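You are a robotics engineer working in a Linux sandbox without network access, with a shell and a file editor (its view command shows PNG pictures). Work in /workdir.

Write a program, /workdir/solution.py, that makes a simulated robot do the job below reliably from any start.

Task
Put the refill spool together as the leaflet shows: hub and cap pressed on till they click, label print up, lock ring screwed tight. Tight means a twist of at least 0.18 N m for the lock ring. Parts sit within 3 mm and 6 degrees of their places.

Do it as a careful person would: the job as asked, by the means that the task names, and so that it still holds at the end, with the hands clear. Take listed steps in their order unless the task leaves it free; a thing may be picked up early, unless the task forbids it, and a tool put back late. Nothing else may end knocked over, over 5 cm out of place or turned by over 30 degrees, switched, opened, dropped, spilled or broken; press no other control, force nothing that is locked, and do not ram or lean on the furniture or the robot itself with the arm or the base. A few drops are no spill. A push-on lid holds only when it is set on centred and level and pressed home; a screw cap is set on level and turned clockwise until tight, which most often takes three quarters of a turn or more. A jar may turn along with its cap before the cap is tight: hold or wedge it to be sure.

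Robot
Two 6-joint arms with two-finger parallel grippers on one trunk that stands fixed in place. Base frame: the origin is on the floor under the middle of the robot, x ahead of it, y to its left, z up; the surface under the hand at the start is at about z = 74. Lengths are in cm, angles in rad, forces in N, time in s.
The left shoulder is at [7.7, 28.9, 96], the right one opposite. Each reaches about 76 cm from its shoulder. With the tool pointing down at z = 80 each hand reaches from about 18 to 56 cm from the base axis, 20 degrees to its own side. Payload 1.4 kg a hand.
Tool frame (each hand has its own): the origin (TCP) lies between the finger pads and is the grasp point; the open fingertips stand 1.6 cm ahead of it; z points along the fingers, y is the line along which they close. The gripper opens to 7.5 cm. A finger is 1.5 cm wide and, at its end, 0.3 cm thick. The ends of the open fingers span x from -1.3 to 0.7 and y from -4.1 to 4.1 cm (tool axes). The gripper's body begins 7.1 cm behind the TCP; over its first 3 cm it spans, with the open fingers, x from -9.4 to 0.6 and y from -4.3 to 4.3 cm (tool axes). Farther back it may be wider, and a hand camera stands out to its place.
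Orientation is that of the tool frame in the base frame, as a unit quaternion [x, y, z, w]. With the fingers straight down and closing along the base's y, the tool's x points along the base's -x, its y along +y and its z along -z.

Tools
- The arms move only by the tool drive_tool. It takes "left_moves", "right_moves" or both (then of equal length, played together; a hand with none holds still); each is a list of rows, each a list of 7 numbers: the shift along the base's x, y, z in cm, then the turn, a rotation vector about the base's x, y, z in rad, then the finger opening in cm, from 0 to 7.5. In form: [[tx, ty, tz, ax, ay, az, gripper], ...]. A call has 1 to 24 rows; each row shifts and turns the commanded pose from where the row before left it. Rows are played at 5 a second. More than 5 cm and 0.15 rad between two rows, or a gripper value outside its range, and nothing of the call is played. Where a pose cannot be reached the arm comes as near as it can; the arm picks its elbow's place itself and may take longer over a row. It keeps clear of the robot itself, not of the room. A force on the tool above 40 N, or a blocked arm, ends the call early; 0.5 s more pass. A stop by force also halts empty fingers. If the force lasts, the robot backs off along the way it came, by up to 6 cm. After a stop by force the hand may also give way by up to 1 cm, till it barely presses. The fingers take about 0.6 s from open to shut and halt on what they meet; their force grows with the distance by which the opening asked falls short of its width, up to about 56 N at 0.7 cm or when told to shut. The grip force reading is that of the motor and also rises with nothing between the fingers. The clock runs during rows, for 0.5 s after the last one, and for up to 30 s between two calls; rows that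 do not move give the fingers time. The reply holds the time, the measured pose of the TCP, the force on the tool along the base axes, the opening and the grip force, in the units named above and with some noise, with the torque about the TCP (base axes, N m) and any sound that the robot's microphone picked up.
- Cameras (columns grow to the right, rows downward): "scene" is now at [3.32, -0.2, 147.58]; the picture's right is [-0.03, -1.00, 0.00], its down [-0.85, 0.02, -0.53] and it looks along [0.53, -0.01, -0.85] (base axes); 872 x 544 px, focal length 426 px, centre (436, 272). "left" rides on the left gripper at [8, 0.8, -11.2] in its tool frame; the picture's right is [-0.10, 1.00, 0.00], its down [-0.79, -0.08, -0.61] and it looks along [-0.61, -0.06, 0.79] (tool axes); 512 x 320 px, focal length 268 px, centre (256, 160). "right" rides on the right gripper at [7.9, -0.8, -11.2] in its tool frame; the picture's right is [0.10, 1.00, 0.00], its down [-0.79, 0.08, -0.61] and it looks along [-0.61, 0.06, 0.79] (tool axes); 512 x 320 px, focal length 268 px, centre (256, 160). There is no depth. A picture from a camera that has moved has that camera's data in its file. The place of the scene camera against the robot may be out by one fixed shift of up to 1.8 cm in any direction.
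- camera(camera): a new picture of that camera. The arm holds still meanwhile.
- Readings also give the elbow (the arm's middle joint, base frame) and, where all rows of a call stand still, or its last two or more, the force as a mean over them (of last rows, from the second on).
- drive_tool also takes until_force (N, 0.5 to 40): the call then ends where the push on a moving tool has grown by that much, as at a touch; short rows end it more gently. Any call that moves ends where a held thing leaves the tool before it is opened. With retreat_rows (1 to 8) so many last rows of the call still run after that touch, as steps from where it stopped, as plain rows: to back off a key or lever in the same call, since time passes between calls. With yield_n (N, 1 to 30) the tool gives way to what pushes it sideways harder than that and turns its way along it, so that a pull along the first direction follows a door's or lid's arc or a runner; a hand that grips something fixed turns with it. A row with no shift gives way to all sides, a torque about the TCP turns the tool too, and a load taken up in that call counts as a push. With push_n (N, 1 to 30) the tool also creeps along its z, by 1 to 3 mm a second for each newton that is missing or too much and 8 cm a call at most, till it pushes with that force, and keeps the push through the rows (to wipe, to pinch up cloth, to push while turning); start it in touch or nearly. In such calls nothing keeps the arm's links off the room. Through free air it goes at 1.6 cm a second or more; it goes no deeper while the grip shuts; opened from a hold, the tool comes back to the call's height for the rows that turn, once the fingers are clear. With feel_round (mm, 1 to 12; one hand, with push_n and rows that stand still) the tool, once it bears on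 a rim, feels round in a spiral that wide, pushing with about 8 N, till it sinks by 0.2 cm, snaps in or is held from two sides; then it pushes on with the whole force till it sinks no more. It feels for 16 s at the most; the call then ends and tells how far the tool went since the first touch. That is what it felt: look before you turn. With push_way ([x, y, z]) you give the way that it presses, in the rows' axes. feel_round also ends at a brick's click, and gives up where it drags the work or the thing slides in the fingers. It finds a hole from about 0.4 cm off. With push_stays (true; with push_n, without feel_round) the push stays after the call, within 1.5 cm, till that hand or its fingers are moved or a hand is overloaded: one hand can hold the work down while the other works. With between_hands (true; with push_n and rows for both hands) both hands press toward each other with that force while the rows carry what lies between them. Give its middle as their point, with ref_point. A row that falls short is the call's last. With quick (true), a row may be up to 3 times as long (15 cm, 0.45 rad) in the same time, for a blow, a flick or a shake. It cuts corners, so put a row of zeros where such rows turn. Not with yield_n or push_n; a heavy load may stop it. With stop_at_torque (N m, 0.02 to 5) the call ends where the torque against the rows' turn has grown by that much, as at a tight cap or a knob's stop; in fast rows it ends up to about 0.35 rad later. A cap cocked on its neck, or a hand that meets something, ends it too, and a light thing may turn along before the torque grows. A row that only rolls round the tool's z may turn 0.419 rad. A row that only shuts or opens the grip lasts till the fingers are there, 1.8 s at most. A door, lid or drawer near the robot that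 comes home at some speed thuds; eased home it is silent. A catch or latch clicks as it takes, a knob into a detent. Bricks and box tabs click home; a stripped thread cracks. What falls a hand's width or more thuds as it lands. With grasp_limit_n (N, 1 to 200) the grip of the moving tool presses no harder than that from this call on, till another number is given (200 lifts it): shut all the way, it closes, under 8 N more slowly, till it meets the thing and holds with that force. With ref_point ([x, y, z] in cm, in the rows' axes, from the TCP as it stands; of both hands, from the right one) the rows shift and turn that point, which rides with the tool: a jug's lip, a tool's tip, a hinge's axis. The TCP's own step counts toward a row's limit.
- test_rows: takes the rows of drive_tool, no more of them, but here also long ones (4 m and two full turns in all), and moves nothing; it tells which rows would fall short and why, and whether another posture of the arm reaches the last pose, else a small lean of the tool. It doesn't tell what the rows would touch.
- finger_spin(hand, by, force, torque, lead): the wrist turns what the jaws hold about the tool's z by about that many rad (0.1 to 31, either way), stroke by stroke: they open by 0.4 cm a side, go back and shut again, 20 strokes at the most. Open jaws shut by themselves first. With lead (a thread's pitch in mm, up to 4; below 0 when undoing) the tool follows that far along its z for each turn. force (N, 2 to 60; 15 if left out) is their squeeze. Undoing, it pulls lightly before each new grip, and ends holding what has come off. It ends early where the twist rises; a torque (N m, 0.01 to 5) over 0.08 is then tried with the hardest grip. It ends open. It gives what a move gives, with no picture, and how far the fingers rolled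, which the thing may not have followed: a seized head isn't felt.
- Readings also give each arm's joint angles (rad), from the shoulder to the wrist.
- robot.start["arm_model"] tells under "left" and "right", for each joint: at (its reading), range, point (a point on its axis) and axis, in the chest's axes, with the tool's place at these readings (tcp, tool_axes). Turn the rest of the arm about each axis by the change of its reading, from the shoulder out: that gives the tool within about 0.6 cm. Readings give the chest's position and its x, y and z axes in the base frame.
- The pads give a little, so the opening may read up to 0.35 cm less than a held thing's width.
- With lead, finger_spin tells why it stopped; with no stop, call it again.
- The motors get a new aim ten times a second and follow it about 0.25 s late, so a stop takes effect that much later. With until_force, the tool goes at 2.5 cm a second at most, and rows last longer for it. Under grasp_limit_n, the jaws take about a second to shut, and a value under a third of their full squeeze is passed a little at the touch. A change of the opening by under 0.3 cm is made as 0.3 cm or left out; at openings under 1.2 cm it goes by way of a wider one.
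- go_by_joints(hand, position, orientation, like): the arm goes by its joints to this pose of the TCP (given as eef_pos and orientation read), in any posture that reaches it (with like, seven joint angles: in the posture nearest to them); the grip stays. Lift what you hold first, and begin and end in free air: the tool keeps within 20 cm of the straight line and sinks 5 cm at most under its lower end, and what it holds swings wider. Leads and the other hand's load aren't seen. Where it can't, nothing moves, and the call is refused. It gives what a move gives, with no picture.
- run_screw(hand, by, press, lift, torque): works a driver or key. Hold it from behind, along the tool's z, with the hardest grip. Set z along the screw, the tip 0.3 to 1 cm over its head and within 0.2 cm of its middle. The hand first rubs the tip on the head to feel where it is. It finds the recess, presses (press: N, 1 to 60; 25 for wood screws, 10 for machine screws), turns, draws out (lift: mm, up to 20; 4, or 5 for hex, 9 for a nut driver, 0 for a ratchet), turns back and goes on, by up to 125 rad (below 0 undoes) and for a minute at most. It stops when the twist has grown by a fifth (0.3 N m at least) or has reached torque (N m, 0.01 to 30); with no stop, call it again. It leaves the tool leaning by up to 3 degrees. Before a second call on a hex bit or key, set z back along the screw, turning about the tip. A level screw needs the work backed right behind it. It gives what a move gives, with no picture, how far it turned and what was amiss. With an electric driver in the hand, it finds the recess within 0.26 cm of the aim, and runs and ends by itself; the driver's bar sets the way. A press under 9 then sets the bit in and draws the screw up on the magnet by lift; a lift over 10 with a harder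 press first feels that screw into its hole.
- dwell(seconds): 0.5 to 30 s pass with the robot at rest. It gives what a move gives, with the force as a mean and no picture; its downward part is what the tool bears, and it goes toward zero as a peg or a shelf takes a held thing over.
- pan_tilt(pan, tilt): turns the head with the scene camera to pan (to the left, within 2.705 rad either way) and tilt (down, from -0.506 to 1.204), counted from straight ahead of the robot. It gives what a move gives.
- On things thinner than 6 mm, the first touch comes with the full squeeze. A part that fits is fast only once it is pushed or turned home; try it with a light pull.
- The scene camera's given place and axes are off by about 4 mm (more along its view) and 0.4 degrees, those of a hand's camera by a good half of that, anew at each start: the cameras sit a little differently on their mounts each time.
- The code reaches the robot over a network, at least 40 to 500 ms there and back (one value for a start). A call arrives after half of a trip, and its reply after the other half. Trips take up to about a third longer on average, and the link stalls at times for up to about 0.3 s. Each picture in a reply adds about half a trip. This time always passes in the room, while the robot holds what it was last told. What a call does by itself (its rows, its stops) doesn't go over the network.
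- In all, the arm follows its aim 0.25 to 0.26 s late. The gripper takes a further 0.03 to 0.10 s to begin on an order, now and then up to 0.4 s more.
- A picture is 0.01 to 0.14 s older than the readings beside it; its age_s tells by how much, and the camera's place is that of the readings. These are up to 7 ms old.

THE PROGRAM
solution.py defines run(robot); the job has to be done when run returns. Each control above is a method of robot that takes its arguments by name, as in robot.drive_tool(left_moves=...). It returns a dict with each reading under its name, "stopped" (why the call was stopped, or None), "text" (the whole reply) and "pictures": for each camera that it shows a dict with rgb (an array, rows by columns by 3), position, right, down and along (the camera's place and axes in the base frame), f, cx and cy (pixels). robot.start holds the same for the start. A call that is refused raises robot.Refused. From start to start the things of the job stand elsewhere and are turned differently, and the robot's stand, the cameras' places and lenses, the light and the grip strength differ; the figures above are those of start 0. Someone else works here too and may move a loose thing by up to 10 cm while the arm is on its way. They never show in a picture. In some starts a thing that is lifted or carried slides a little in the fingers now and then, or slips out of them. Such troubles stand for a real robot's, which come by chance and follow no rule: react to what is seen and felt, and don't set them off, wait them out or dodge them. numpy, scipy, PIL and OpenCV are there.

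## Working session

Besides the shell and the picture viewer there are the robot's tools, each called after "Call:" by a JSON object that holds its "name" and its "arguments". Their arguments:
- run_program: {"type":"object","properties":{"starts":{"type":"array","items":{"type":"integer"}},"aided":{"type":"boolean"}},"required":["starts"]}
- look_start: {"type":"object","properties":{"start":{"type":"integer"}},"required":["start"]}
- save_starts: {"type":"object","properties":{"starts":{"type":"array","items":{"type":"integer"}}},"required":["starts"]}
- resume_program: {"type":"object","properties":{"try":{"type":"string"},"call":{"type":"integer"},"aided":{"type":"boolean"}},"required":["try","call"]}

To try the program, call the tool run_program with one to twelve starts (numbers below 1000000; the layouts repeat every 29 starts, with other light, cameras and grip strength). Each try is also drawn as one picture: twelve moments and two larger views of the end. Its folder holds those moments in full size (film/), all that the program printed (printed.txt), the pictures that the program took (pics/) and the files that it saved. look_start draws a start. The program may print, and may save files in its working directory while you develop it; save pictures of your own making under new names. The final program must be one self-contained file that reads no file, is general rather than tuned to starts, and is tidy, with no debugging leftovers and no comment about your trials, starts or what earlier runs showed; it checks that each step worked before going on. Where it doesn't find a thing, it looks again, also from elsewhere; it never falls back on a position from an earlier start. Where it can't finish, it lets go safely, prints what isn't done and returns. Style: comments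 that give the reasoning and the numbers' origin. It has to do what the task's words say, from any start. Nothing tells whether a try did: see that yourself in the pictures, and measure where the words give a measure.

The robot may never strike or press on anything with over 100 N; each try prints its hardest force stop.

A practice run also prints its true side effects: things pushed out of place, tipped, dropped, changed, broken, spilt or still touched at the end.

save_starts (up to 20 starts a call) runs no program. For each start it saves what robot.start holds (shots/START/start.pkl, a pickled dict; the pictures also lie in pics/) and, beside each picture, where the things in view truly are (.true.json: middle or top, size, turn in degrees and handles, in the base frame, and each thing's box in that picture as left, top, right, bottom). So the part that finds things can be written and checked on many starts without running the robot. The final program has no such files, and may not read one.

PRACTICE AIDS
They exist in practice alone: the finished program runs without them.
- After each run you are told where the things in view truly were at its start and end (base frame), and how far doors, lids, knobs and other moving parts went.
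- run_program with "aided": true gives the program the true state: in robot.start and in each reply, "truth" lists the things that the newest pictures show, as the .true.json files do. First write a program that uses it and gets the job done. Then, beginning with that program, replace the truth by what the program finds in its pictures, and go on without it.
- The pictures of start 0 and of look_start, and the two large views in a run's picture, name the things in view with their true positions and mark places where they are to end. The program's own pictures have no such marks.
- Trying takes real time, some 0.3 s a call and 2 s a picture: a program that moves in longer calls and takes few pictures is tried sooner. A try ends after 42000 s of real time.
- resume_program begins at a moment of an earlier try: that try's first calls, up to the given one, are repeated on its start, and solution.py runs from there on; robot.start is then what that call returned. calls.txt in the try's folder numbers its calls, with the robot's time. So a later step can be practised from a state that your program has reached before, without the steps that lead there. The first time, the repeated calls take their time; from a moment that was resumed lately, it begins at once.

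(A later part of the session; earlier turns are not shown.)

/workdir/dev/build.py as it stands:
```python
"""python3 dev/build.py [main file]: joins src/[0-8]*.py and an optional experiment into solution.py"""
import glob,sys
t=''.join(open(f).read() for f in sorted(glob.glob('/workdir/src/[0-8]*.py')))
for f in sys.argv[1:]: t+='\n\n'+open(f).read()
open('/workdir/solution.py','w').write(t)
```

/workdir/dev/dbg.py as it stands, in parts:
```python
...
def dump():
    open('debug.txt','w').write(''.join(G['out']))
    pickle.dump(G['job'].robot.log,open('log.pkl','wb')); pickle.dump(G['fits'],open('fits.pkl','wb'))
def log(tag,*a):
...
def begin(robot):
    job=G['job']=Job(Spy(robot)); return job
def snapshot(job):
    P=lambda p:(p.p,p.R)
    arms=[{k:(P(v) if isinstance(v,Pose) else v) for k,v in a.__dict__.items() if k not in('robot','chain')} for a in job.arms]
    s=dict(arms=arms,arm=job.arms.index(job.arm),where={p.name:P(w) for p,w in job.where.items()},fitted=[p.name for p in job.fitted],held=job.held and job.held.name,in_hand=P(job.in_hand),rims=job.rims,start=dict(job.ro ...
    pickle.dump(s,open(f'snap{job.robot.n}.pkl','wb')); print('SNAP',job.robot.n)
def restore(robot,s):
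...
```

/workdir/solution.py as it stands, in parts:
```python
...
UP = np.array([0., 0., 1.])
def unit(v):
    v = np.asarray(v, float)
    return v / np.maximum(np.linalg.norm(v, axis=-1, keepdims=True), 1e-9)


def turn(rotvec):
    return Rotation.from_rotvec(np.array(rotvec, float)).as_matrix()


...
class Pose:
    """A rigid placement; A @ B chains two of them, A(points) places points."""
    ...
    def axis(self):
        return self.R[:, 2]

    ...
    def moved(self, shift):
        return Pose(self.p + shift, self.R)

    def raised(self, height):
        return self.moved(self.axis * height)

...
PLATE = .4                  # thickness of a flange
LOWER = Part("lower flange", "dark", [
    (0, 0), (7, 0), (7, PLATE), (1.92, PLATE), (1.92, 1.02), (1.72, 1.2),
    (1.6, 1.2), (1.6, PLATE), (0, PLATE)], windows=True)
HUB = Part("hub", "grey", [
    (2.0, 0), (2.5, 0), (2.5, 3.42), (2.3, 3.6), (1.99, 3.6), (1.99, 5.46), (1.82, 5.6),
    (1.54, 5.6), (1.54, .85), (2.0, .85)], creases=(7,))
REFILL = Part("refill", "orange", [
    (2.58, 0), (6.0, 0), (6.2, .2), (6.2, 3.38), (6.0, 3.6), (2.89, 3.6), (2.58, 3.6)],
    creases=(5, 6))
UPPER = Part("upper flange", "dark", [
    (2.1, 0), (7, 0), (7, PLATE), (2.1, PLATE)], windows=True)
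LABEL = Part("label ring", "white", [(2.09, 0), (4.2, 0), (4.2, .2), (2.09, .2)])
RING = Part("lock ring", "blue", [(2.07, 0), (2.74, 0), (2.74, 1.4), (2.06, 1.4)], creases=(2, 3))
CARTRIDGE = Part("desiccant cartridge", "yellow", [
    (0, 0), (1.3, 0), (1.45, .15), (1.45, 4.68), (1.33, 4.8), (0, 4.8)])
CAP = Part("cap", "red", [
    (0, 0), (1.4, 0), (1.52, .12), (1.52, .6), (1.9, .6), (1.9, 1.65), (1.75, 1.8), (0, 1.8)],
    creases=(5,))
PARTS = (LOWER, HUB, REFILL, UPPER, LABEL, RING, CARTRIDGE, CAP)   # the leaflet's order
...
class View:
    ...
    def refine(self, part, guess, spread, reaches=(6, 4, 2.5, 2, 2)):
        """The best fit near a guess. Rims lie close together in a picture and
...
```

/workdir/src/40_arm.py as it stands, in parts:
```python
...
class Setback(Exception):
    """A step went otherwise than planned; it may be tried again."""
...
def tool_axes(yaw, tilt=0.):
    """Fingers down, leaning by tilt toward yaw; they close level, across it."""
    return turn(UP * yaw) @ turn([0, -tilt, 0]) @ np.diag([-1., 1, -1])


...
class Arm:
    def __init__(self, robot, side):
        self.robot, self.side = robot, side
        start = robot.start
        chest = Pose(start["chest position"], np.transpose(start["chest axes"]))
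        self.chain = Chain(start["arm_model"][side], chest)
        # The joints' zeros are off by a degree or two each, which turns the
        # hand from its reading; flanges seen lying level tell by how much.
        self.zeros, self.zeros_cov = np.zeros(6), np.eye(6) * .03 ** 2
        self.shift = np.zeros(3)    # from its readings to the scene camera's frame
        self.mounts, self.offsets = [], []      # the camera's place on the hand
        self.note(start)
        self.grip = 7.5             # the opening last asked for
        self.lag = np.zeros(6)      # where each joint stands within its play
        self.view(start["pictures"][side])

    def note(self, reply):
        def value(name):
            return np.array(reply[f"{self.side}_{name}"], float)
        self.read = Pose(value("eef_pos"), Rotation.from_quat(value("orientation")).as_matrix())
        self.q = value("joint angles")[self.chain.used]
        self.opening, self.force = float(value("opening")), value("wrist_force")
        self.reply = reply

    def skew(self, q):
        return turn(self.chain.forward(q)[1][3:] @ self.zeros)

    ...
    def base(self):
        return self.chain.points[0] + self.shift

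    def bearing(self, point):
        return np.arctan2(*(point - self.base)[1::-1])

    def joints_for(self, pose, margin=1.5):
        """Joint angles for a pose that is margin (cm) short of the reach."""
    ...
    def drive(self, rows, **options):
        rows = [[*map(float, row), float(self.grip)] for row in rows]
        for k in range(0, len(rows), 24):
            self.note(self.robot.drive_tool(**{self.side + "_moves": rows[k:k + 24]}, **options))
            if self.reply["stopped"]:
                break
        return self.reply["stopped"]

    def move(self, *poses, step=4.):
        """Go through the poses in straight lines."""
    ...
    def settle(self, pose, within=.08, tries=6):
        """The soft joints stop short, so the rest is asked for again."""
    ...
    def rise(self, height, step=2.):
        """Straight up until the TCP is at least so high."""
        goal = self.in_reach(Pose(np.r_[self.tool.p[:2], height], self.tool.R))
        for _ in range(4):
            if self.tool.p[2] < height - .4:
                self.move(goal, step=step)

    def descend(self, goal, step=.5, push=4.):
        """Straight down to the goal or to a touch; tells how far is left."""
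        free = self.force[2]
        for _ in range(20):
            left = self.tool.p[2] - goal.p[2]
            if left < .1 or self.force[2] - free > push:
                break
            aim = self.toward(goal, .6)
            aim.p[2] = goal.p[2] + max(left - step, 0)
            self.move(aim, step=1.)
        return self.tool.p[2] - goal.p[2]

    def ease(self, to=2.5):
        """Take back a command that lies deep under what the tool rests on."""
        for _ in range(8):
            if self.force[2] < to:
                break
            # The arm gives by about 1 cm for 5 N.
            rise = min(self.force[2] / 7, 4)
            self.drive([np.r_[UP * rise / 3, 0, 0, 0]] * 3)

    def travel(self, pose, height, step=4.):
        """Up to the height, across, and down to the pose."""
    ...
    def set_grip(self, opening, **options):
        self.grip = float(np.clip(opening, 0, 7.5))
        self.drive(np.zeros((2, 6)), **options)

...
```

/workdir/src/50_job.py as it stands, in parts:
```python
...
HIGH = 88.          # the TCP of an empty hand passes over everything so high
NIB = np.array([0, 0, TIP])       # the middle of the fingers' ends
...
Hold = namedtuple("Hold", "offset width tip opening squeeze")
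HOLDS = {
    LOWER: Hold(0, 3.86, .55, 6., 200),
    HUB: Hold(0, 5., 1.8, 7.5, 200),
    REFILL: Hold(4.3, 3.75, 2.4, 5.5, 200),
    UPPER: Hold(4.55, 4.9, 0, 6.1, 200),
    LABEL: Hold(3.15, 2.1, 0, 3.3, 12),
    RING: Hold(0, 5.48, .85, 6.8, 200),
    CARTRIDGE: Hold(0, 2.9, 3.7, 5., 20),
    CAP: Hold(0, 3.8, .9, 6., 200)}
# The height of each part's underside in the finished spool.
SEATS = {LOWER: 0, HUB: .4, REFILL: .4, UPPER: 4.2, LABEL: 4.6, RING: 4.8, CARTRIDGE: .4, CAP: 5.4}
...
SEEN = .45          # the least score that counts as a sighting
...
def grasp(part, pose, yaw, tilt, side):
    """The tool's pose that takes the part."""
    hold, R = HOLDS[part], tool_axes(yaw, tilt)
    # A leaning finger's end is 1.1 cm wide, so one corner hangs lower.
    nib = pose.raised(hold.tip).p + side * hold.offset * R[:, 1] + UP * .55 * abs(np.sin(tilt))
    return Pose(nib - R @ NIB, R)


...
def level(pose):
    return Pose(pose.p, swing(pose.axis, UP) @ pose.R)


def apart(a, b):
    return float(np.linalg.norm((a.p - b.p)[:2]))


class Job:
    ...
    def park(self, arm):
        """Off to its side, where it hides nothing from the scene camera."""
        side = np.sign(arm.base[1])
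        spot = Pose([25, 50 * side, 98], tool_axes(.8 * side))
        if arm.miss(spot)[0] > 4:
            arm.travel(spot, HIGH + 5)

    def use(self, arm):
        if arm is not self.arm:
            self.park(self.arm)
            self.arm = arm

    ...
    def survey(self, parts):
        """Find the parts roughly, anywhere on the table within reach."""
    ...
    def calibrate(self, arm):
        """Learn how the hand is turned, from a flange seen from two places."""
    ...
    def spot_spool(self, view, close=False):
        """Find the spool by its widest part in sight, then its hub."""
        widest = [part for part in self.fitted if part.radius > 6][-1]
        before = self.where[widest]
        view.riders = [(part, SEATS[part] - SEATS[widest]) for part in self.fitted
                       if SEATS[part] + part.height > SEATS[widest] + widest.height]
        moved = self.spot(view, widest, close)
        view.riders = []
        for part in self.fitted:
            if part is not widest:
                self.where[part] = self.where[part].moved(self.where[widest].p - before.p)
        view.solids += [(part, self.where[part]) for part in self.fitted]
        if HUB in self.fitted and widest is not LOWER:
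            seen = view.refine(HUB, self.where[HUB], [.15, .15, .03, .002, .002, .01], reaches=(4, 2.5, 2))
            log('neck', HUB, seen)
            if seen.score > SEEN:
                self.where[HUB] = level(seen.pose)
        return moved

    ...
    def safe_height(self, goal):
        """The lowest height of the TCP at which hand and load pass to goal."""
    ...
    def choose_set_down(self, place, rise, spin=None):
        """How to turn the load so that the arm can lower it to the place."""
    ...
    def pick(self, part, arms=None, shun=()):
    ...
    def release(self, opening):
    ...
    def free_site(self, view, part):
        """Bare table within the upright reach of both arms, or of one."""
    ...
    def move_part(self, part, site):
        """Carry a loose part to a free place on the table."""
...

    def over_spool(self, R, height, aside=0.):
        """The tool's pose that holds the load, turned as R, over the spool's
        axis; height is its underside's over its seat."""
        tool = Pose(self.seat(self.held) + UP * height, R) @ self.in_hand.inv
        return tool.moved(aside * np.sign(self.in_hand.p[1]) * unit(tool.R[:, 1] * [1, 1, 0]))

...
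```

Call:
{"name": "resume_program", "arguments": {"try": "019_start2", "call": 521, "aided": true}}

```text
start 2: the program ran to its end; ended at 797 s after 109 calls; force stops 0; side effects: none; picture: runs/023_start2/film.png
truly, at the start (base frame, cm): lower flange middle [52.4, 10.8, 74.6], turned -161.0 degrees; filament refill middle [58.6, 48.3, 76.2], turned -88.0 degrees; upper flange middle [61.8, -14.7, 76.4], turned -91.0 degrees; label ring middle [51.4, -26.4, 76.3], turned -91.0 degrees; desiccant cartridge middle [55.4, 37.1, 76.8], turned 105.0 degrees; refill hub middle [45.9, 42.0, 77.2], turned 150.0 degrees; lock ring middle [34.3, -14.8, 74.7], turned -55.0 degrees; hub cap middle [59.9, -30.3, 75.3], turned -148.0 degrees; flange tray middle [57.7, -19.4, 75.1], turned -91.0 degrees; refill tray middle [55.7, 43.7, 74.6], turned -88.0 degrees
truly, at the end (base frame, cm): lower flange middle [32.6, 4.8, 74.6], turned -33.0 degrees; filament refill middle [32.7, 4.7, 76.2], turned 10.0 degrees; upper flange middle [32.7, 4.9, 78.4], turned 22.0 degrees; label ring middle [32.6, 4.9, 78.7], turned 40.0 degrees; desiccant cartridge middle [32.7, 4.8, 76.8], turned 112.0 degrees; refill hub middle [32.6, 4.8, 77.2], turned 178.0 degrees; lock ring middle [32.6, 4.8, 79.5], turned 50.0 degrees; hub cap middle [32.7, 4.8, 80.4], turned -142.0 degrees; flange tray middle [57.7, -19.4, 75.1], turned -91.0 degrees; refill tray middle [55.7, 43.7, 74.6], turned -88.0 degrees
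rue [30.5  1.2 74.4] t0 s0.88 [29.93  2.39 74.4 ] lean[0.   0.03]
 29 l load desicc true [30.5  1.4 81.7] t1 s0.90 [30.02  2.42 81.78] lean[-0.18 -0.31]
 29 l spot upper  true [30.5  1.3 78.2] t0 s0.88 [29.98  2.32 78.26] lean[-0.06  0.3 ]
 29 l neck hub true [30.5  1.2 74.4] t0 s0.80 [30.01  2.27 74.46] lean[-0.01  0.01]
 44 l state 0.02 p[29.74  2.63 81.73] F[ 0.3 -0.4  1.1] Tz 0.01 op 2.82 gf 19.5 
 45 l load desicc true [30.5  1.3 76.8] t2 s0.40 [30.    2.07 76.88] lean[-0.57  0.01]
 51 l spot upper  true [30.6  1.5 78.2] t0 s0.84 [29.96  2.54 78.23] lean[-0.01  0.11]
 51 l neck hub true [30.6  1.5 74.4] t0 s0.94 [29.93  2.52 74.42] lean[ 0. -0.]
 51 l inspect desicc true [30.5  1.6 74.4] t0 s0.93 [29.98  2.45 74.25] lean[0.   0.38] [ 0.04 -0.07 -0.17]
 57 r spot cap true [ 59.9 -30.3  74.4] t0 s0.94 [ 59.64 -28.34  74.18] lean[ 0.12 -1.02]
 61 r spot cap true [ 59.9 -30.3  74.4] t0 s0.83 [ 59.86 -28.13  74.13] lean[-0.93 -1.97]
 71 r grasp [ 1.24  0.49 -1.  ] -0.39 [-0.   -0.02 -0.39]
 72 r shut p[ 59.74 -28.81  76.62] F[ 0.8  0.  -0.2] Tz -0.01 op 3.69 gf 10.3 
 73 r shut p[ 59.72 -28.83  76.6 ] F[1.8 0.1 1.1] Tz 0.0 op 3.66 gf 51.5 
 75 r load cap true [ 60.3 -30.4  77.3] t1 s0.91 [ 60.05 -28.54  77.09] lean[-0.12 -1.47]
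 79 r load cap true [29.9  1.5 83.2] t2 s0.83 [29.98  2.44 83.07] lean[0.43 0.54]
 79 r spot upper  true [30.6  1.5 78.2] t0 s0.87 [30.6   2.33 78.15] lean[ 0.11 -0.24]
 79 r neck hub true [30.6  1.5 74.4] t0 s0.84 [30.54  2.2  74.32] lean[0.02 0.01]
 82 r load cap true [30.4  1.4 81.8] t1 s0.74 [30.65  2.25 81.65] lean[-0.42  0.02]
 82 r spot upper  true [30.6  1.5 78.2] t0 s0.86 [30.71  2.17 78.13] lean[ 0.23 -0.34]
 82 r neck hub true [30.6  1.5 74.4] t0 s0.76 [30.65  2.03 74.28] lean[ 0.01 -0.  ]
 92 r state 0.32 p[30.63  2.06 81.9 ] F[-1.4 -1.5  4.8] Tz 0.03 op 3.66 gf 51.0 
 93 r load cap true [30.7  1.3 79.9] t1 s0.88 [30.78  2.32 79.56] lean[-0.54 -0.56]
 94 r press p[30.79  2.31 81.54] F[-3.6 -3.3  8.5] Tz 0.02 op 3.63 gf 49.1 
 95 r press p[32.58  4.65 81.36] F[-3.4 -5.  15. ] Tz 0.06 op 3.63 gf 49.8 
 96 r press p[35.59  8.44 81.07] F[-4.  -4.7 19.6] Tz 0.0 op 3.6 gf 48.9 
 97 r load cap true [35.7  8.  79.4] t3 s0.73 [36.27  9.34 78.75] lean[-3.48 -3.31]
109 r spot upper  true [32.7  4.9 78.2] t0 s0.85 [32.74  5.47 78.56] lean[-0.18  0.21]
109 r neck hub true [32.6  4.8 74.4] t0 s0.21 [32.68  5.39 74.72] lean[0. 0.]
109 r inspect cap true [32.7  4.8 79.5] t0 s0.91 [32.59  5.13 80.07] lean[0.8  2.22] [-0.09 -0.19  0.35]
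```

```bash
cd /workdir && cp -r src /tmp/src_bak1 && python3 - <<'EOF'
s=open('src/40_arm.py').read()
s=s.replace("""        self.zeros, self.zeros_cov = np.zeros(6), np.eye(6) * .03 ** 2
""","""        self.zeros, self.zeros_cov = np.zeros(6), np.eye(6) * .03 ** 2
        self.heard = ""             # the sounds since this was last emptied
""")
s=s.replace("""        self.reply = reply

""","""        self.reply = reply
        self.heard += f" {reply.get('heard') or ''}".rstrip()

""")
s=s.replace("""            aim.p[2] = goal.p[2] + max(left - step, 0)
""","""            aim.p[2] = goal.p[2] + max(left - step, .25 * left)
""")
s=s.replace("""    def ease(self, to=2.5):""","""    def push(self, force, rows=np.zeros((8, 6)), **options):
        \"\"\"Press straight down, however the hand leans, through the rows.\"\"\"
        return self.drive(rows, push_n=force, push_way=[0, 0, -1], **options)

    def roll(self, by, rate):
        \"\"\"Rows that turn the hand clockwise about its own axis.\"\"\"
        count = int(np.ceil(by / rate))
        return [np.r_[0, 0, 0, self.read.axis * by / count]] * count

    def ease(self, to=2.5):""")
open('src/40_arm.py','w').write(s)

s=open('src/50_job.py').read()
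s=s[:s.index("    def over_spool(self")]
s=s.replace("CAP: Hold(0, 3.8, .9, 6., 200)","CAP: Hold(0, 3.8, 1.1, 6., 200)").replace("RING: Hold(0, 5.48, .85, 6.8, 200)","RING: Hold(0, 5.48, .8, 6.8, 200)")
s=s.replace("""        view.riders = [(part, SEATS[part] - SEATS[widest]) for part in self.fitted
                       if SEATS[part] + part.height > SEATS[widest] + widest.height]
""","""        view.riders = [(part, self.where[part].p[2] - before.p[2]) for part in self.fitted
                       if SEATS[part] + part.height > SEATS[widest] + widest.height]
""")
s=s.replace("""        if HUB in self.fitted and widest is not LOWER:
""","""        if HUB in self.fitted and widest is not LOWER and CAP not in self.fitted:
""")
open('src/50_job.py','w').write(s.rstrip()+'\n')
EOF
cat > src/60_steps.py <<'EOF'

    # -- Putting parts on the spool -------------------------------------------

    def over_spool(self, R, height, aside=0.):
        """The tool's pose that holds the load, turned as R, over the spool's
        axis; height is its underside's over its seat."""
        tool = Pose(self.seat(self.held) + UP * height, R) @ self.in_hand.inv
        return tool.moved(aside * np.sign(self.in_hand.p[1]) * unit(tool.R[:, 1] * [1, 1, 0]))

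    def top(self):
        return max(self.where[part].p[2] + part.height for part in self.fitted)

    def bring_over(self, part, spin=None):
        """Carry the load over the spool, and line it up just above it."""
        arm = self.arm
        top = max(SEATS[p] + p.height for p in self.fitted) - SEATS[part]
        for _ in range(4):
            R = self.choose_set_down(self.seat(part), top + 3, spin)
            # A wide load hides the spool, so that is seen from beside it first.
            sight = self.over_spool(R, top + 3, (part.radius + 3) * (part.radius > 4))
            arm.travel(sight, self.safe_height(sight), 2.5)
            if self.spot_spool(self.view()) > 3:
                continue
            arm.settle(self.over_spool(R, top + 1.5), .15)
            view = self.view()
            if part.radius > 4 or self.spot_spool(view, close=True) < .5:
                return R, top
        raise Setback("the spool does not stay in its place")

    def slide_on(self, part, stop):
        """Lower the load till its underside is stop (cm) over its seat."""
        arm = self.arm
        R, top = self.bring_over(part)
        arm.settle(self.over_spool(R, top + .5), .06)
        left = arm.descend(self.over_spool(R, stop))
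        log('state', left)
        if left > .45:
            raise Setback(f"the {part.name} does not slide on")

    def hook(self, part):
        """A finger is in the hole of a flat part, so it cannot be threaded on
        level: its far side is dipped over the hub's neck, then it is let go."""
        arm = self.arm
        R, top = self.bring_over(part, self.where[LOWER].spin if part is UPPER else None)
        away = np.sign(self.in_hand.p[1]) * unit(self.over_spool(R, 0).R[:, 1] * [1, 1, 0])
        lean = .16
        R = turn(np.cross(UP, away) * lean) @ R
        low = top + .15 - 2.1 * lean
        arm.settle(self.over_spool(R, low + 1.2, .2), .1)
        self.view()
        arm.settle(self.over_spool(R, low + .8, .2), .06)
        left = arm.descend(self.over_spool(R, low, .2), .3, 3)
        log('state', left)
        arm.settle(self.over_spool(R, low, -.2), .1, 3)
        log('state', arm.tool.p - self.over_spool(R, low, -.2).p)
        self.release(HOLDS[part].width + .6)

    def press(self):
        """Push harder and harder till a snap fit is heard to take."""
        arm = self.arm
        for force in (10, 20, 30):
            if "snap" not in arm.heard:
                arm.push(force)
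                log('press')
        # The last newtons under the arm's own stop at 40 N.
        for _ in range(4):
            if "snap" not in arm.heard and arm.force[2] < 35 and not arm.reply["stopped"]:
                arm.drive([np.r_[-UP * .2, 0, 0, 0]] * 3 + [np.zeros(6)] * 3)
                log('press')
        arm.ease()
        return "snap" in arm.heard

    def inspect(self, part):
        """Look at the spool from above: how far is the part off its seat?"""
        arm = self.arm
        self.where[part] = Pose(self.seat(part), self.where[part].R)
        self.fitted += [part] * (part not in self.fitted)
        R = tool_axes(arm.bearing(self.seat(part)))
        arm.travel(Pose(np.r_[self.seat(part)[:2], self.top() + 7] + R[:, 0] * 2, R), self.top() + 5)
        view = self.view()
        self.spot_spool(view)
        seen = view.refine(part, self.where[part], [.4, .4, .4, .05, .05, .1])
        log('inspect', part, seen, seen.pose.p - self.seat(part))

    # -- The lock ring ---------------------------------------------------------

    def grip_ring(self, yaw):
        """Come down over the ring on the hub and take it lightly, upright.
        Tells how far it is over its seat."""
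        arm = self.arm
        for _ in range(3):
            goal = grasp(RING, self.where[RING], yaw, 0, 0)
            arm.grip = 7.5
            arm.travel(goal.moved(UP * 2.5), self.safe_height(goal) if apart(arm.tool, goal) > 3 else goal.p[2] + 2.5)
            arm.settle(goal.moved(UP * 1.8), .2)
            view = self.view()
            if self.spot_spool(view, close=True) < 1.5:
                break
        seat = self.seat(RING)
        seen = view.refine(RING, Pose(np.r_[seat[:2], self.where[RING].p[2]]), [.2, .2, .4, .05, .05, .1])
        log('ring', RING, seen, seen.pose.p - seat, seen.pose.p - self.where[UPPER].p)
        if seen.score < SEEN:
            raise Setback("the lock ring is not on the hub")
        self.where[RING] = level(seen.pose)
        goal = grasp(RING, self.where[RING], yaw, 0, 0)
        arm.settle(goal.moved(UP * 1.1), .1)
        if arm.descend(goal, .8) > .35:
            raise Setback("the fingers were stopped above the lock ring")
        arm.set_grip(0, grasp_limit_n=12)
        if abs(arm.opening - HOLDS[RING].width) > .4:
            raise Setback("the fingers missed the lock ring")
        return seen.pose.p[2] - seat[2]

    def leave_ring(self):
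        arm = self.arm
        arm.ease()
        arm.set_grip(7.5)
        arm.rise(arm.tool.p[2] + 2.5, 1.)

    def run_ring_down(self, strokes):
        """Long strokes with a light grip, which cannot pry the hub off."""
        arm = self.arm
        for _ in range(strokes):
            ring = self.where[RING]
            yaws = [yaw for yaw in arm.bearing(ring.p) + np.arange(-2.1, 2.11, .1)
                    if arm.joints_for(grasp(RING, ring, yaw, 0, 0).moved(UP * 2.5)) is not None]
            if len(yaws) < 8:
                raise Setback("the spool is too far off to turn its ring")
            self.grip_ring(yaws[-2])
            arm.heard = ""
            stopped = arm.push(8, arm.roll(yaws[-2] - yaws[1], .13), stop_at_torque=.1)
            log('state')
            self.leave_ring()
            if stopped:
                break

    def ledge(self, arm):
        """The pose in which shut fingers, leaning in from the arm's side, rest
        on the lower flange where it stands out from under the refill."""
        out = np.array([0, np.sign(arm.base[1]), 0])
        R = turn(np.cross(UP, out) * .7) @ tool_axes(0)
        return Pose(self.where[LOWER].p + out * 6.6 + UP * (PLATE + .12) - R @ NIB, R)

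    def hold_down(self, arm):
        self.use(arm)
        arm.grip = 7.5
        arm.travel(self.ledge(arm).raised(-8).moved(UP * 2), HIGH)
        self.spot_spool(self.view())
        arm.set_grip(0, grasp_limit_n=20)
        arm.settle(self.ledge(arm).raised(-3).moved(UP * .7), .2)
        self.spot_spool(self.view(), close=True)
        arm.settle(self.ledge(arm).moved(UP), .1)
        arm.descend(self.ledge(arm).moved(-UP * .6), .4, 3)
        log('state', arm.tool.p - self.ledge(arm).p)
        arm.push(15, push_stays=True)
        log('state', arm.tool.p - self.ledge(arm).p)

    def tighten(self):
        """The spool slips on the table at about the twist that is asked for,
        so the other hand holds it for the last part of a turn."""
        arm = self.arm
        other = self.arms[arm is self.arms[0]]
        try:
            self.hold_down(other)
            self.arm = arm
            for _ in range(4):
                gap = self.grip_ring(.3)
                arm.set_grip(0, grasp_limit_n=200)
                arm.push(8, np.zeros((4, 6)))
                stopped = arm.push(8, arm.roll(.64, .08), stop_at_torque=.35)
                log('state', gap)
                self.leave_ring()
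                if "torque" in str(stopped):
                    return True
            return False
        finally:
            other.note(self.arm.reply)
            other.ease()
            other.move(other.tool.raised(-7).moved(UP), step=1.5)
            other.grip = 7.5
            self.park(other)
            self.arm = arm

    # -- The leaflet's steps ---------------------------------------------------

    def prepare(self):
        self.table = self.survey(PARTS)
        for arm in self.arms[::-1]:
            self.calibrate(arm)

    def fit(self, part):
        if part is LOWER:
            self.move_part(LOWER, self.free_site(self.table, LOWER))
            self.fitted = [LOWER]
            return
        if self.held is not part:
            self.pick(part)
        arm = self.arm
        arm.heard = ""
        if part is HUB:
            self.slide_on(HUB, 0)
            if not self.press():
                print("NO CLICK hub")
            self.release(6.5)
        elif part is REFILL:
            self.slide_on(REFILL, 2.4)
            self.release(HOLDS[REFILL].width + .4)
        elif part in (UPPER, LABEL):
            self.hook(part)
        elif part is RING:
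            self.slide_on(RING, .7)
            self.release(7.5)
            self.where[RING] = Pose(self.seat(RING) + UP * .9)
            self.fitted.append(RING)
            self.run_ring_down(8)
            if not self.tighten():
                print("NOT TIGHT")
        elif part is CARTRIDGE:
            self.slide_on(CARTRIDGE, 2.4)
            self.release(HOLDS[CARTRIDGE].width + 1)
        else:
            self.slide_on(CAP, .1)
            self.release(HOLDS[CAP].width + 1)
            self.inspect(CAP)
            arm.set_grip(0, grasp_limit_n=200)
            R = tool_axes(arm.bearing(self.seat(CAP)))
            goal = Pose(self.seat(CAP) + UP * CAP.height - R @ NIB, R)
            arm.move(goal.moved(UP * 1.5), step=2)
            arm.settle(goal.moved(UP), .1)
            arm.descend(goal.moved(-UP * .5))
            if not self.press():
                print("NO CLICK cap")
            arm.grip = 7.5
        self.inspect(part)
EOF
cat > dev/e2.py <<'EOF'
def run(robot):
    job=begin(robot); robot=job.robot
    try:
        job.prepare()
        for part in PARTS:
            log('STEP',part); job.fit(part); snapshot(job)
        job.park(job.arm); print('DONE')
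    except Setback as e: print('SETBACK',robot.n,e)
    finally: dump()
EOF
sed -i "s/; print('SNAP',job.robot.n)/; G['out'].append(f'SNAP {job.robot.n}\\\\n')/" dev/dbg.py && grep -n SNAP dev/dbg.py && python3 dev/build.py dev/dbg.py dev/e2.py && python3 -m py_compile solution.py
```

```text
51:    pickle.dump(s,open(f'snap{job.robot.n}.pkl','wb')); G['out'].append(f'SNAP {job.robot.n}\n')
```

Call:
{"name": "run_program", "arguments": {"starts": [0,1,4,5], "aided": true}}

```text
start 0: the program ran to its end; ended at 136 s after 104 calls; force stops 0; side effects: rs hub is still touched; picture: runs/024_start0/film.png
truly, at the start (base frame, cm): lower flange middle [49.5, 4.4, 74.6], turned -85.0 degrees; filament refill middle [55.0, 38.2, 76.2], turned -91.0 degrees; upper flange middle [56.2, -20.4, 76.4], turned -94.0 degrees; label ring middle [45.3, -31.7, 76.3], turned -94.0 degrees; desiccant cartridge middle [54.4, 22.0, 76.8], turned 5.0 degrees; refill hub middle [44.0, 32.1, 77.2], turned 135.0 degrees; lock ring middle [43.4, -22.7, 75.1], turned 89.0 degrees; hub cap middle [53.2, -30.6, 75.3], turned 91.0 degrees; flange tray middle [51.9, -25.0, 75.1], turned -94.0 degrees; refill tray middle [51.9, 33.7, 74.6], turned -91.0 degrees
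truly, at the end (base frame, cm): lower flange middle [32.7, 0.0, 74.6], turned -93.0 degrees; filament refill middle [55.0, 38.2, 76.2], turned -91.0 degrees; upper flange middle [56.2, -20.4, 76.4], turned -94.0 degrees; label ring middle [45.3, -31.7, 76.3], turned -94.0 degrees; refill hub middle [33.0, -0.5, 78.0], turned 85.0 degrees; lock ring middle [43.4, -22.7, 75.1], turned 89.0 degrees; hub cap middle [53.2, -30.6, 75.3], turned 91.0 degrees; flange tray middle [51.9, -25.0, 75.1], turned -94.0 degrees; refill tray middle [51.9, 33.7, 74.6], turned -91.0 degrees
truly, parts that move: near end flap turns from 0 (shut) to 170 (open) degrees: 150 at the start, 150 to 150 on the way, 150 at the end
SETBACK 104 the hub does not slide on

start 1: the program ran to its end; ended at 121 s after 98 calls; force stops 0; side effects: rs hub is still touched; picture: runs/024_start1/film.png
truly, at the start (base frame, cm): lower flange middle [51.5, 14.3, 74.6], turned 171.0 degrees; filament refill middle [61.9, 42.9, 76.2], turned -88.0 degrees; upper flange middle [61.5, -18.7, 76.4], turned -89.0 degrees; label ring middle [51.5, -30.9, 76.3], turned -89.0 degrees; desiccant cartridge middle [54.9, 31.1, 76.8], turned 1.0 degrees; refill hub middle [48.2, 38.2, 77.2], turned -24.0 degrees; lock ring middle [43.3, -3.0, 74.7], turned 154.0 degrees; hub cap middle [61.1, -34.6, 75.3], turned -53.0 degrees; flange tray middle [57.6, -23.6, 75.1], turned -89.0 degrees; refill tray middle [56.1, 41.4, 74.6], turned -87.0 degrees
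truly, at the end (base frame, cm): lower flange middle [29.9, 3.9, 74.6], turned -163.0 degrees; filament refill middle [61.9, 42.9, 76.2], turned -88.0 degrees; upper flange middle [61.5, -18.7, 76.4], turned -89.0 degrees; label ring middle [51.5, -30.9, 76.3], turned -89.0 degrees; refill hub middle [30.1, 3.5, 78.0], turned -84.0 degrees; lock ring middle [43.3, -3.0, 74.7], turned 154.0 degrees; hub cap middle [61.1, -34.6, 75.3], turned -53.0 degrees; flange tray middle [57.6, -23.6, 75.1], turned -89.0 degrees
SETBACK 98 the hub does not slide on

start 4: the program crashed; ended at 647 s after 544 calls; force stops 0; side effects: none; picture: runs/024_start4/film.png
truly, at the start (base frame, cm): lower flange middle [50.5, 4.2, 74.6], turned -170.0 degrees; filament refill middle [55.9, 36.7, 76.2], turned -93.0 degrees; upper flange middle [56.7, -29.4, 76.4], turned -97.0 degrees; label ring middle [45.0, -40.0, 76.3], turned -97.0 degrees; desiccant cartridge middle [53.0, 27.1, 76.8], turned 39.0 degrees; refill hub middle [43.3, 30.9, 77.2], turned 178.0 degrees; lock ring middle [40.2, -10.5, 74.7], turned 23.0 degrees; hub cap middle [63.3, -11.7, 74.9], turned 162.0 degrees; refill tray middle [52.7, 32.4, 74.6], turned -93.0 degrees; flange tray middle [52.1, -33.6, 75.1], turned -97.0 degrees
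truly, at the end (base frame, cm): lower flange middle [32.2, 3.5, 74.6], turned -101.0 degrees; filament refill middle [32.2, 3.4, 76.2], turned -122.0 degrees; upper flange middle [32.2, 3.4, 78.5], turned 24.0 degrees; label ring middle [32.3, 3.5, 78.8], turned 26.0 degrees; desiccant cartridge middle [53.0, 27.1, 76.8], turned 39.0 degrees; refill hub middle [32.2, 3.5, 77.3], turned -163.0 degrees; lock ring middle [32.2, 3.5, 79.7], turned 163.0 degrees; hub cap middle [63.3, -11.7, 74.9], turned 162.0 degrees; near end flap middle [40.0, 73.5, 74.1], turned to 150.0 degrees (shut 0.0, open 170.0); flange tray middle [52.1, -33.6, 75.1], turned -97.0 degrees; refill tray middle [52.7, 32.4, 74.6], turned -93.0 degrees
truly, parts that move: near end flap turns from 0 (shut) to 170 (open) degrees: 150 at the start, 150 to 150 on the way, 150 at the end
Traceback (most recent call last):
  File "solution.py", line 1380, in run
    log('STEP',part); job.fit(part); snapshot(job)
                      ~~~~~~~^^^^^^
  File "solution.py", line 1295, in fit
    if not self.tighten():
           ~~~~~~~~~~~~^^
  File "solution.py", line 1246, in tighten
    gap = self.grip_ring(.3)
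  File "solution.py", line 1173, in grip_ring
    arm.travel(goal.moved(UP * 2.5), self.safe_height(goal) if apart(arm.tool, goal) > 3 else goal.p[2] + 2.5)
                                     ~~~~~~~~~~~~~~~~^^^^^^
  File "solution.py", line 979, in safe_height
    rim = self.in_hand(polar(np.array([[.5], [1]]) * part.radius, np.arange(24) * np.pi / 12, 0))
                                                     ^^^^^^^^^^^
AttributeError: 'NoneType' object has no attribute 'radius'

start 5: the program crashed; ended at 629 s after 504 calls; force stops 0; side effects: none; picture: runs/024_start5/film.png
truly, at the start (base frame, cm): lower flange middle [49.8, 6.9, 74.6], turned 0.0 degrees; filament refill middle [56.4, 42.7, 76.2], turned 73.0 degrees; upper flange middle [55.0, -25.4, 76.4], turned -92.0 degrees; label ring middle [44.5, -37.1, 76.3], turned -92.0 degrees; desiccant cartridge middle [52.9, 26.9, 76.8], turned -145.0 degrees; refill hub middle [44.3, 27.6, 77.2], turned -86.0 degrees; lock ring middle [37.1, -8.8, 74.7], turned 178.0 degrees; hub cap middle [60.4, -40.1, 75.3], turned -77.0 degrees; flange tray middle [50.9, -30.1, 75.1], turned -92.0 degrees; refill tray middle [50.8, 35.5, 74.6], turned -86.0 degrees
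truly, at the end (base frame, cm): lower flange middle [31.3, 3.9, 74.6], turned 17.0 degrees; filament refill middle [31.2, 4.0, 76.2], turned 42.0 degrees; upper flange middle [31.2, 3.9, 78.4], turned -44.0 degrees; label ring middle [31.3, 3.9, 78.7], turned -23.0 degrees; desiccant cartridge middle [52.9, 26.9, 76.8], turned -145.0 degrees; refill hub middle [31.3, 3.9, 77.2], turned -129.0 degrees; lock ring middle [31.3, 3.9, 79.5], turned -153.0 degrees; hub cap middle [60.4, -40.1, 75.3], turned -77.0 degrees; refill tray middle [50.8, 35.5, 74.6], turned -86.0 degrees; flange tray middle [50.9, -30.1, 75.1], turned -92.0 degrees; near end flap middle [40.0, 78.5, 74.1], turned to 150.0 degrees (shut 0.0, open 170.0)
truly, parts that move: near end flap turns from 0 (shut) to 170 (open) degrees: 150 at the start, 150 to 150 on the way, 150 at the end
Traceback (most recent call last):
  File "solution.py", line 1380, in run
    log('STEP',part); job.fit(part); snapshot(job)
                      ~~~~~~~^^^^^^
  File "solution.py", line 1295, in fit
    if not self.tighten():
           ~~~~~~~~~~~~^^
  File "solution.py", line 1246, in tighten
    gap = self.grip_ring(.3)
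  File "solution.py", line 1173, in grip_ring
    arm.travel(goal.moved(UP * 2.5), self.safe_height(goal) if apart(arm.tool, goal) > 3 else goal.p[2] + 2.5)
                                     ~~~~~~~~~~~~~~~~^^^^^^
  File "solution.py", line 979, in safe_height
    rim = self.in_hand(polar(np.array([[.5], [1]]) * part.radius, np.arange(24) * np.pi / 12, 0))
                                                     ^^^^^^^^^^^
AttributeError: 'NoneType' object has no attribute 'radius'
```

```bash
cd /workdir; for s in 0 1; do cut -c1-170 runs/024_start$s/debug.txt | tail -22; done; cut -c1-200 runs/024_start4/debug.txt | sed -n '/STEP lock/,$p' | grep -v "neck\|spot"
```

```text
 27 l spot lower  true [49.5  4.4 74. ] t0 s0.90 [49.03  2.29 73.61] lean[0.2  0.24]
 32 l spot lower  true [43.9  2.9 74. ] t0 s0.91 [43.5   0.65 73.69] lean[-0.06  0.07]
 37 l spot lower  true [43.9  2.9 74. ] t0 s0.88 [43.32  0.87 73.7 ] lean[0.03 0.09]
 41 l spot lower  true [43.9  2.9 74. ] t0 s0.87 [43.37  0.97 73.62] lean[ 0.21 -0.02]
 45 l grasp [-0.64  0.   -1.  ] -0.25 [-0.19  0.08 -0.25]
 46 l shut p[43.29  1.04 75.54] F[-1.9  1.9  0.4] Tz 0.0 op 3.8 gf 11.3 
 47 l shut p[43.29  1.   75.55] F[-0.5  1.2  1.6] Tz 0.01 op 3.76 gf 54.0 
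 50 l load lower  true [44.1  2.8 76.5] t0 s0.87 [43.55  0.77 76.37] lean[-0.12  0.01]
 54 l load lower  true [33.4  0.4 76.7] t1 s0.87 [32.54 -1.78 76.4 ] lean[-0.34  0.23]
SNAP 66
 66 l STEP hub true [44.  32.1 74.4] t0
 70 l spot hub true [44.  32.1 74.4] t0 s0.78 [43.78 31.39 73.96] lean[-0.19 -0.48]
 75 l spot hub true [44.  32.1 74.4] t0 s0.80 [43.9  31.65 73.83] lean[-0.1  -0.79]
 84 l grasp [ 0.04  0.   -1.  ] -0.04 [-0.07  0.03 -0.04]
 85 l shut p[43.8  31.62 77.06] F[0.  0.3 1.6] Tz 0.0 op 4.94 gf 9.3 
 86 l shut p[43.79 31.63 77.06] F[-0.2 -1.   2.3] Tz 0.0 op 4.86 gf 53.4 
 89 l load hub true [44.1 32.3 76.7] t0 s0.85 [43.97 31.69 76.29] lean[-0.13 -0.59]
 93 l load hub true [33.4  0.5 78.2] t1 s0.90 [32.5  -1.6  77.83] lean[ 0.01 -0.5 ]
 93 l spot lower  true [32.7  0.  74. ] t0 s0.93 [31.77 -2.15 73.66] lean[0.32 0.05]
 96 l load hub true [32.7  0.2 76.7] t1 s0.91 [31.67 -2.09 76.65] lean[-0.99  1.12]
 96 l spot lower  true [32.7  0.  74. ] t0 s0.96 [31.65 -2.39 73.64] lean[0.14 0.28]
104 l state 1.04 p[31.89 -2.76 77.92] F[ 0.3 -2.2  4.8] Tz 0.04 op 4.86 gf 54.1 
 19 l zeros [ 0.28 -2.91  0.19] [ 0.97 -0.07  0.34] [-0.09 -0.05  0.06]
 19 l STEP lower  true [51.5 14.3 74. ] t0
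 23 l spot lower  true [51.5 14.3 74. ] t0 s0.89 [52.67 14.52 74.33] lean[-0.13  0.08]
 28 l spot lower  true [51.5 14.3 74. ] t0 s0.88 [52.64 14.55 74.41] lean[-0.01  0.03]
 36 l grasp [-1.32  0.   -1.  ] -0.21 [-0.06  0.03 -0.21]
 37 l shut p[52.58 14.62 76.31] F[-1.   0.2  1.3] Tz 0.0 op 3.8 gf 10.6 
 38 l shut p[52.59 14.62 76.32] F[-1.8  0.6  0.5] Tz -0.01 op 3.74 gf 58.4 
 41 l load lower  true [51.5 14.3 76.7] t0 s0.88 [52.7  14.61 77.22] lean[0.13 0.17]
 45 l load lower  true [30.   4.  76.4] t1 s0.84 [31.08  4.47 77.03] lean[-0.29  0.2 ]
SNAP 56
 56 l STEP hub true [48.2 38.2 74.4] t0
 60 l spot hub true [48.2 38.2 74.4] t0 s0.76 [49.24 38.12 74.67] lean[ 0.08 -0.17]
 68 l spot hub true [48.2 38.2 74.4] t0 s0.80 [49.27 37.89 74.88] lean[0.63 0.48]
 80 l grasp [ 0.2  0.  -1. ] -0.02 [-0.1  -0.11 -0.02]
 81 l shut p[49.22 37.82 78.02] F[-2.2 -0.4  0.2] Tz -0.04 op 4.93 gf 7.9 
 82 l shut p[49.23 37.85 78.02] F[0.  0.6 1.2] Tz -0.01 op 4.87 gf 58.8 
 85 l load hub true [48.5 38.1 77.1] t0 s0.81 [49.47 37.83 78.  ] lean[-2.34 -0.5 ]
 88 l load hub true [29.8  3.7 77. ] t3 s0.90 [30.83  4.41 78.12] lean[ 0.91 -0.9 ]
 88 l spot lower  true [29.9  3.9 74. ] t0 s0.97 [30.97  4.42 74.65] lean[0.33 0.12]
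 90 l load hub true [29.8  3.7 76.1] t2 s0.90 [30.91  4.37 77.17] lean[ 0.12 -0.28]
 90 l spot lower  true [29.9  3.9 74. ] t0 s0.97 [31.08  4.38 74.61] lean[0.16 0.26]
 98 l state 1.01 p[31.42  4.08 78.83] F[ 2.2 -1.4  8.6] Tz 0.01 op 4.88 gf 60.3 
297 r STEP lock r true [ 40.2 -10.5  74. ] t0
313 r grasp [ 0.52  0.   -1.  ] 0.09 [ 0.06 -0.01  0.09]
314 r shut p[ 41.89 -10.46  76.32] F[-0.2  0.1  1.4] Tz 0.02 op 5.4 gf 5.6 
315 r shut p[ 41.89 -10.47  76.32] F[-1.6 -0.8  1.8] Tz 0.0 op 5.36 gf 58.3 
317 r load lock r true [ 40.2 -10.7  76.1] t1 s0.93 [ 41.62 -10.73  76.45] lean[-0.06 -0.65]
321 r load lock r true [31.9  4.6 83.1] t1 s0.85 [33.46  4.41 83.75] lean[0.14 0.3 ]
328 r load lock r true [32.1  4.8 81.2] t1 s0.86 [33.69  4.57 81.87] lean[ 0.11 -0.07]
339 r state 0.29 p[33.79  4.77 82.31] F[ 0.  -0.8  5.6] Tz 0.02 op 5.36 gf 58.5 
347 r ring lock r true [32.1  4.5 79.8] t0 s0.92 [33.81  4.26 80.34] lean[0.01 0.94] [-0.02 -0.01  0.95] [ 0.02 -0.06  1.54]
358 r state p[33.64  4.42 81.98] F[ 0.9 -0.4  9.8] Tz 0.04 op 5.38 gf 15.3 
372 r ring lock r true [32.1  4.6 79.7] t0 s0.91 [33.81  4.39 80.28] lean[-0.21  0.21] [-0.02  0.01  0.83] [ 0.01 -0.05  1.41]
383 r state p[33.65  4.54 82.03] F[-1.1 -1.4  8.5] Tz 0.06 op 5.36 gf 16.3 
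393 r ring lock r true [32.1  4.6 79.6] t0 s0.92 [33.78  4.4  80.  ] lean[-0.43 -0.04] [-0.01  0.01  0.73] [ 0.01 -0.05  1.29]
403 r state p[33.76  4.47 81.68] F[2.4 0.  9.3] Tz 0.06 op 5.38 gf 14.8 
413 r ring lock r true [32.1  4.6 79.5] t0 s0.93 [33.79  4.42 79.94] lean[ 0.05 -0.44] [-0.    0.01  0.64] [-0.04 -0.04  1.18]
424 r state p[33.65  4.64 81.29] F[ 0.2 -0.1  9.6] Tz 0.02 op 5.44 gf 10.0 
438 r ring lock r true [32.1  4.6 79.4] t0 s0.93 [33.92  4.35 79.86] lean[ 0.17 -0.71] [-0.01  0.01  0.52] [-0.09  0.    1.06]
448 r state p[33.6   4.51 81.5 ] F[-1.2 -2.7  9.4] Tz 0.0 op 5.4 gf 15.5 
459 r ring lock r true [32.2  4.6 79.3] t0 s0.94 [33.82  4.4  79.79] lean[-0.21  0.75] [ 0.01 -0.01  0.44] [-0.04  0.01  0.97]
470 r state p[33.69  4.57 81.42] F[ 1.4  0.5 10.5] Tz 0.06 op 5.38 gf 14.9 
483 r ring lock r true [32.1  4.6 79.2] t0 s0.93 [33.8   4.36 79.66] lean[-0.41  0.11] [ 0.   -0.01  0.34] [-0.05  0.06  0.85]
494 r state p[33.79  4.51 81.05] F[ 1.   0.1 10.8] Tz -0.01 op 5.4 gf 16.8 
506 r ring lock r true [32.1  4.6 79.1] t0 s0.92 [33.83  4.31 79.64] lean[-0.3   1.44] [ 0.01 -0.03  0.26] [0.01 0.06 0.77]
516 r state p[33.7   4.43 81.19] F[-0.4 -0.8  9.7] Tz 0.0 op 5.4 gf 14.9 
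539 l state [-0.02 -0.1  -0.05] p[33.24 12.02 76.02] F[-1.3  1.2  4.1] Tz 0.02 op 0.0 gf 0.0 
540 l state [ 0.11 -0.9  -0.3 ] p[33.37 11.22 75.77] F[-0.7  4.5 12.3] Tz -0.03 op 0.0 gf 0.0 
```

```bash
cd /workdir && cat > dev/calls.py <<'EOF'
"""python3 dev/calls.py RUN a b : calls a..b of a run"""
import pickle,numpy as np,sys,glob
np.set_printoptions(suppress=True,linewidth=200,precision=2)
L=pickle.load(open(glob.glob(f'/workdir/runs/{sys.argv[1]}*/log.pkl')[0],'rb'))
for i in range(int(sys.argv[2]),min(int(sys.argv[3]),len(L))+1):
    n,k,r=L[i-1]
    if n!='drive_tool': print(i,n); continue
    s='left' if 'left_moves' in k else 'right'; m=np.array(k[s+'_moves']); t=m[:,:6].sum(0)
    print(i,s[0],len(m),t[:3],np.degrees(t[3:]).round(1),m[-1,6],*[f'{a}={b}' for a,b in k.items() if 'moves' not in a and a!='push_way'],'->',r[s+'_eef_pos'],r[s+'_wrist_force'],r[s+'_opening'],(r['stopped'] or '')[:60],r.get('heard') or '')
EOF
python3 dev/calls.py 024_start0 89 104; python3 dev/calls.py 024_start1 85 98; grep -h "press\|inspect\|NO " runs/024_start[45]/debug.txt | cut -c1-170
```

```text
89 camera
90 l 2 [0.12 0.01 2.02] [ 0.  -0.2 -0. ] 0.0 -> [44.43, 32.59, 82.11] [1.7, 0.4, -1.3] 4.86  
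91 l 17 [-11.84 -33.13  -0.39] [  2.8  -1.3 -51.5] 0.0 -> [32.89, -0.41, 82.76] [-0.6, 1.4, -0.7] 4.86  
92 l 2 [-0.06 -0.05 -1.15] [-1.1  4.  -0.1] 0.0 -> [32.73, -0.53, 81.56] [-1.7, 2.8, 0.4] 4.86  
93 camera
94 l 2 [-0.99 -0.55 -1.73] [-0.5  0.1  0.1] 0.0 -> [32.31, -1.04, 80.29] [2.1, -0.1, 0.5] 4.86  
95 l 1 [-0.17 -0.03 -0.13] [-0.   0.3  0.2] 0.0 -> [32.05, -1.01, 80.04] [0.1, 0.6, -0.2] 4.86  
96 camera
97 l 2 [ 0.09 -0.43 -1.21] [1.  1.  0.1] 0.0 -> [31.99, -1.25, 78.63] [-2.5, 3.1, 0.2] 4.86  
98 l 1 [ 0.01 -0.14  0.05] [-0.1 -0.  -0. ] 0.0 -> [32.02, -1.38, 78.59] [-2.0, 2.6, -0.8] 4.86  
99 l 1 [-0.01 -0.06  0.07] [-0.1 -0.   0. ] 0.0 -> [31.93, -1.46, 78.62] [-1.8, 1.5, -0.3] 4.86  
100 l 1 [ 0.05 -0.01  0.05] [-0.1 -0.   0. ] 0.0 -> [31.95, -1.46, 78.61] [-1.5, 1.7, -0.1] 4.86  
101 l 1 [ 0.04 -0.01  0.06] [-0.1 -0.   0. ] 0.0 -> [32.07, -1.55, 78.7] [-1.4, 1.4, 0.2] 4.86  
102 l 1 [-0.04  0.05  0.  ] [0.  0.1 0. ] 0.0 -> [32.07, -1.55, 78.7] [-2.3, 2.3, 0.5] 4.86  
103 l 2 [ 0.03 -0.03 -0.58] [-0.1 -0.1  0. ] 0.0 -> [32.19, -1.71, 78.51] [-1.4, 1.1, 0.6] 4.86  
104 l 1 [-0.11  0.14 -0.5 ] [0.2 0.2 0. ] 0.0 -> [32.2, -1.76, 78.44] [0.3, -2.2, 4.8] 4.86  
85 camera
86 l 17 [-18.22 -33.82   0.73] [ -2.3   1.2 -59.9] 0.0 -> [30.62, 4.44, 82.24] [-1.4, 2.4, -0.9] 4.87  
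87 l 2 [-0.53  0.08 -1.63] [5.  1.6 0.8] 0.0 -> [29.98, 4.34, 80.57] [-1.1, 1.8, -0.4] 4.87  
88 camera
89 l 2 [-0.02  0.18 -1.  ] [-0.9 -0.8 -0.2] 0.0 -> [30.1, 4.29, 79.74] [1.1, -2.8, -0.3] 4.87  
90 camera
91 l 2 [ 0.1   0.1  -1.05] [-0.1  0.2 -0.4] 0.0 -> [30.2, 4.17, 78.94] [-0.7, -0.3, 0.2] 4.87  
92 l 1 [-0.01  0.12 -0.11] [-0.1  0.2 -0.2] 0.0 -> [30.07, 4.41, 78.69] [-0.4, 0.4, 0.4] 4.87  
93 l 1 [ 0.08 -0.03  0.06] [-0.1  0.  -0.1] 0.0 -> [30.02, 4.43, 78.7] [-1.3, 1.6, -0.1] 4.88  
94 l 1 [ 0.11 -0.05  0.05] [-0.2 -0.1 -0. ] 0.0 -> [30.02, 4.39, 78.65] [0.8, -0.7, -0.9] 4.87  
95 l 1 [ 0.11 -0.02  0.08] [-0.1 -0.1  0. ] 0.0 -> [30.07, 4.49, 78.64] [-0.8, 1.2, -0.4] 4.87  
96 l 1 [ 0.08 -0.08  0.09] [-0.2 -0.1  0. ] 0.0 -> [30.21, 4.32, 78.7] [-0.1, -0.1, 0.0] 4.87  
97 l 2 [ 0.03 -0.02 -0.61] [-0.1 -0.1  0. ] 0.0 -> [30.42, 4.14, 78.52] [-0.4, -0.3, 0.2] 4.87  
98 l 2 [-0.16  0.16 -0.52] [0.2 0.3 0.1] 0.0 -> [30.45, 4.15, 78.49] [2.2, -1.4, 8.6] 4.88  
112 l press p[32.53  3.98 77.55] F[-0.9  1.4  9.8] Tz 0.04 op 4.88 gf 59.4 
113 l press p[32.52  3.99 77.38] F[-2.   1.3 18. ] Tz -0.03 op 4.88 gf 59.5 heard: snap
121 l inspect hub true [31.7  4.1 74.4] t0 s0.88 [32.79  4.03 74.59] lean[0.06 0.16] [0.01 0.04 0.09]
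171 l inspect refill true [32.1  4.4 74.4] t0 s0.94 [33.07  4.3  74.64] lean[-0.24 -0.09] [-0.14 -0.03  0.09]
234 r inspect upper  true [32.1  4.6 78.2] t0 s0.94 [33.6   4.54 78.69] lean[ 0.22 -0.3 ] [ 0.06  0.06 -0.  ]
297 r inspect label  true [32.   4.6 78.6] t0 s0.97 [33.56  4.45 79.02] lean[ 0.61 -0.07] [ 0.03 -0.01 -0.05]
 97 l press p[30.5   4.69 77.53] F[-0.9  0.7  9.1] Tz 0.03 op 4.85 gf 54.9 
 98 l press p[30.53  4.7  77.34] F[-1.8  1.3 18.1] Tz -0.02 op 4.85 gf 54.6 
 99 l press p[30.45  4.7  77.16] F[-3.2  2.6 28.2] Tz 0.0 op 4.85 gf 54.8 heard: snap
108 l inspect hub true [30.4  5.  74.4] t0 s0.84 [30.7   4.55 74.51] lean[-0.05  0.09] [0.04 0.03 0.04]
161 l inspect refill true [31.   5.8 74.4] t0 s0.95 [31.31  5.56 74.59] lean[ 0.08 -0.16] [-0.06  0.14  0.03]
227 r inspect upper  true [31.1  5.6 78.2] t0 s0.91 [30.24  6.23 78.13] lean[ 0.78 -1.36] [-0.02  0.01 -0.01]
289 r inspect label  true [31.1  5.6 78.6] t0 s0.97 [30.35  6.35 78.57] lean[ 0.89 -1.31] [ 0.03  0.03 -0.08]
```

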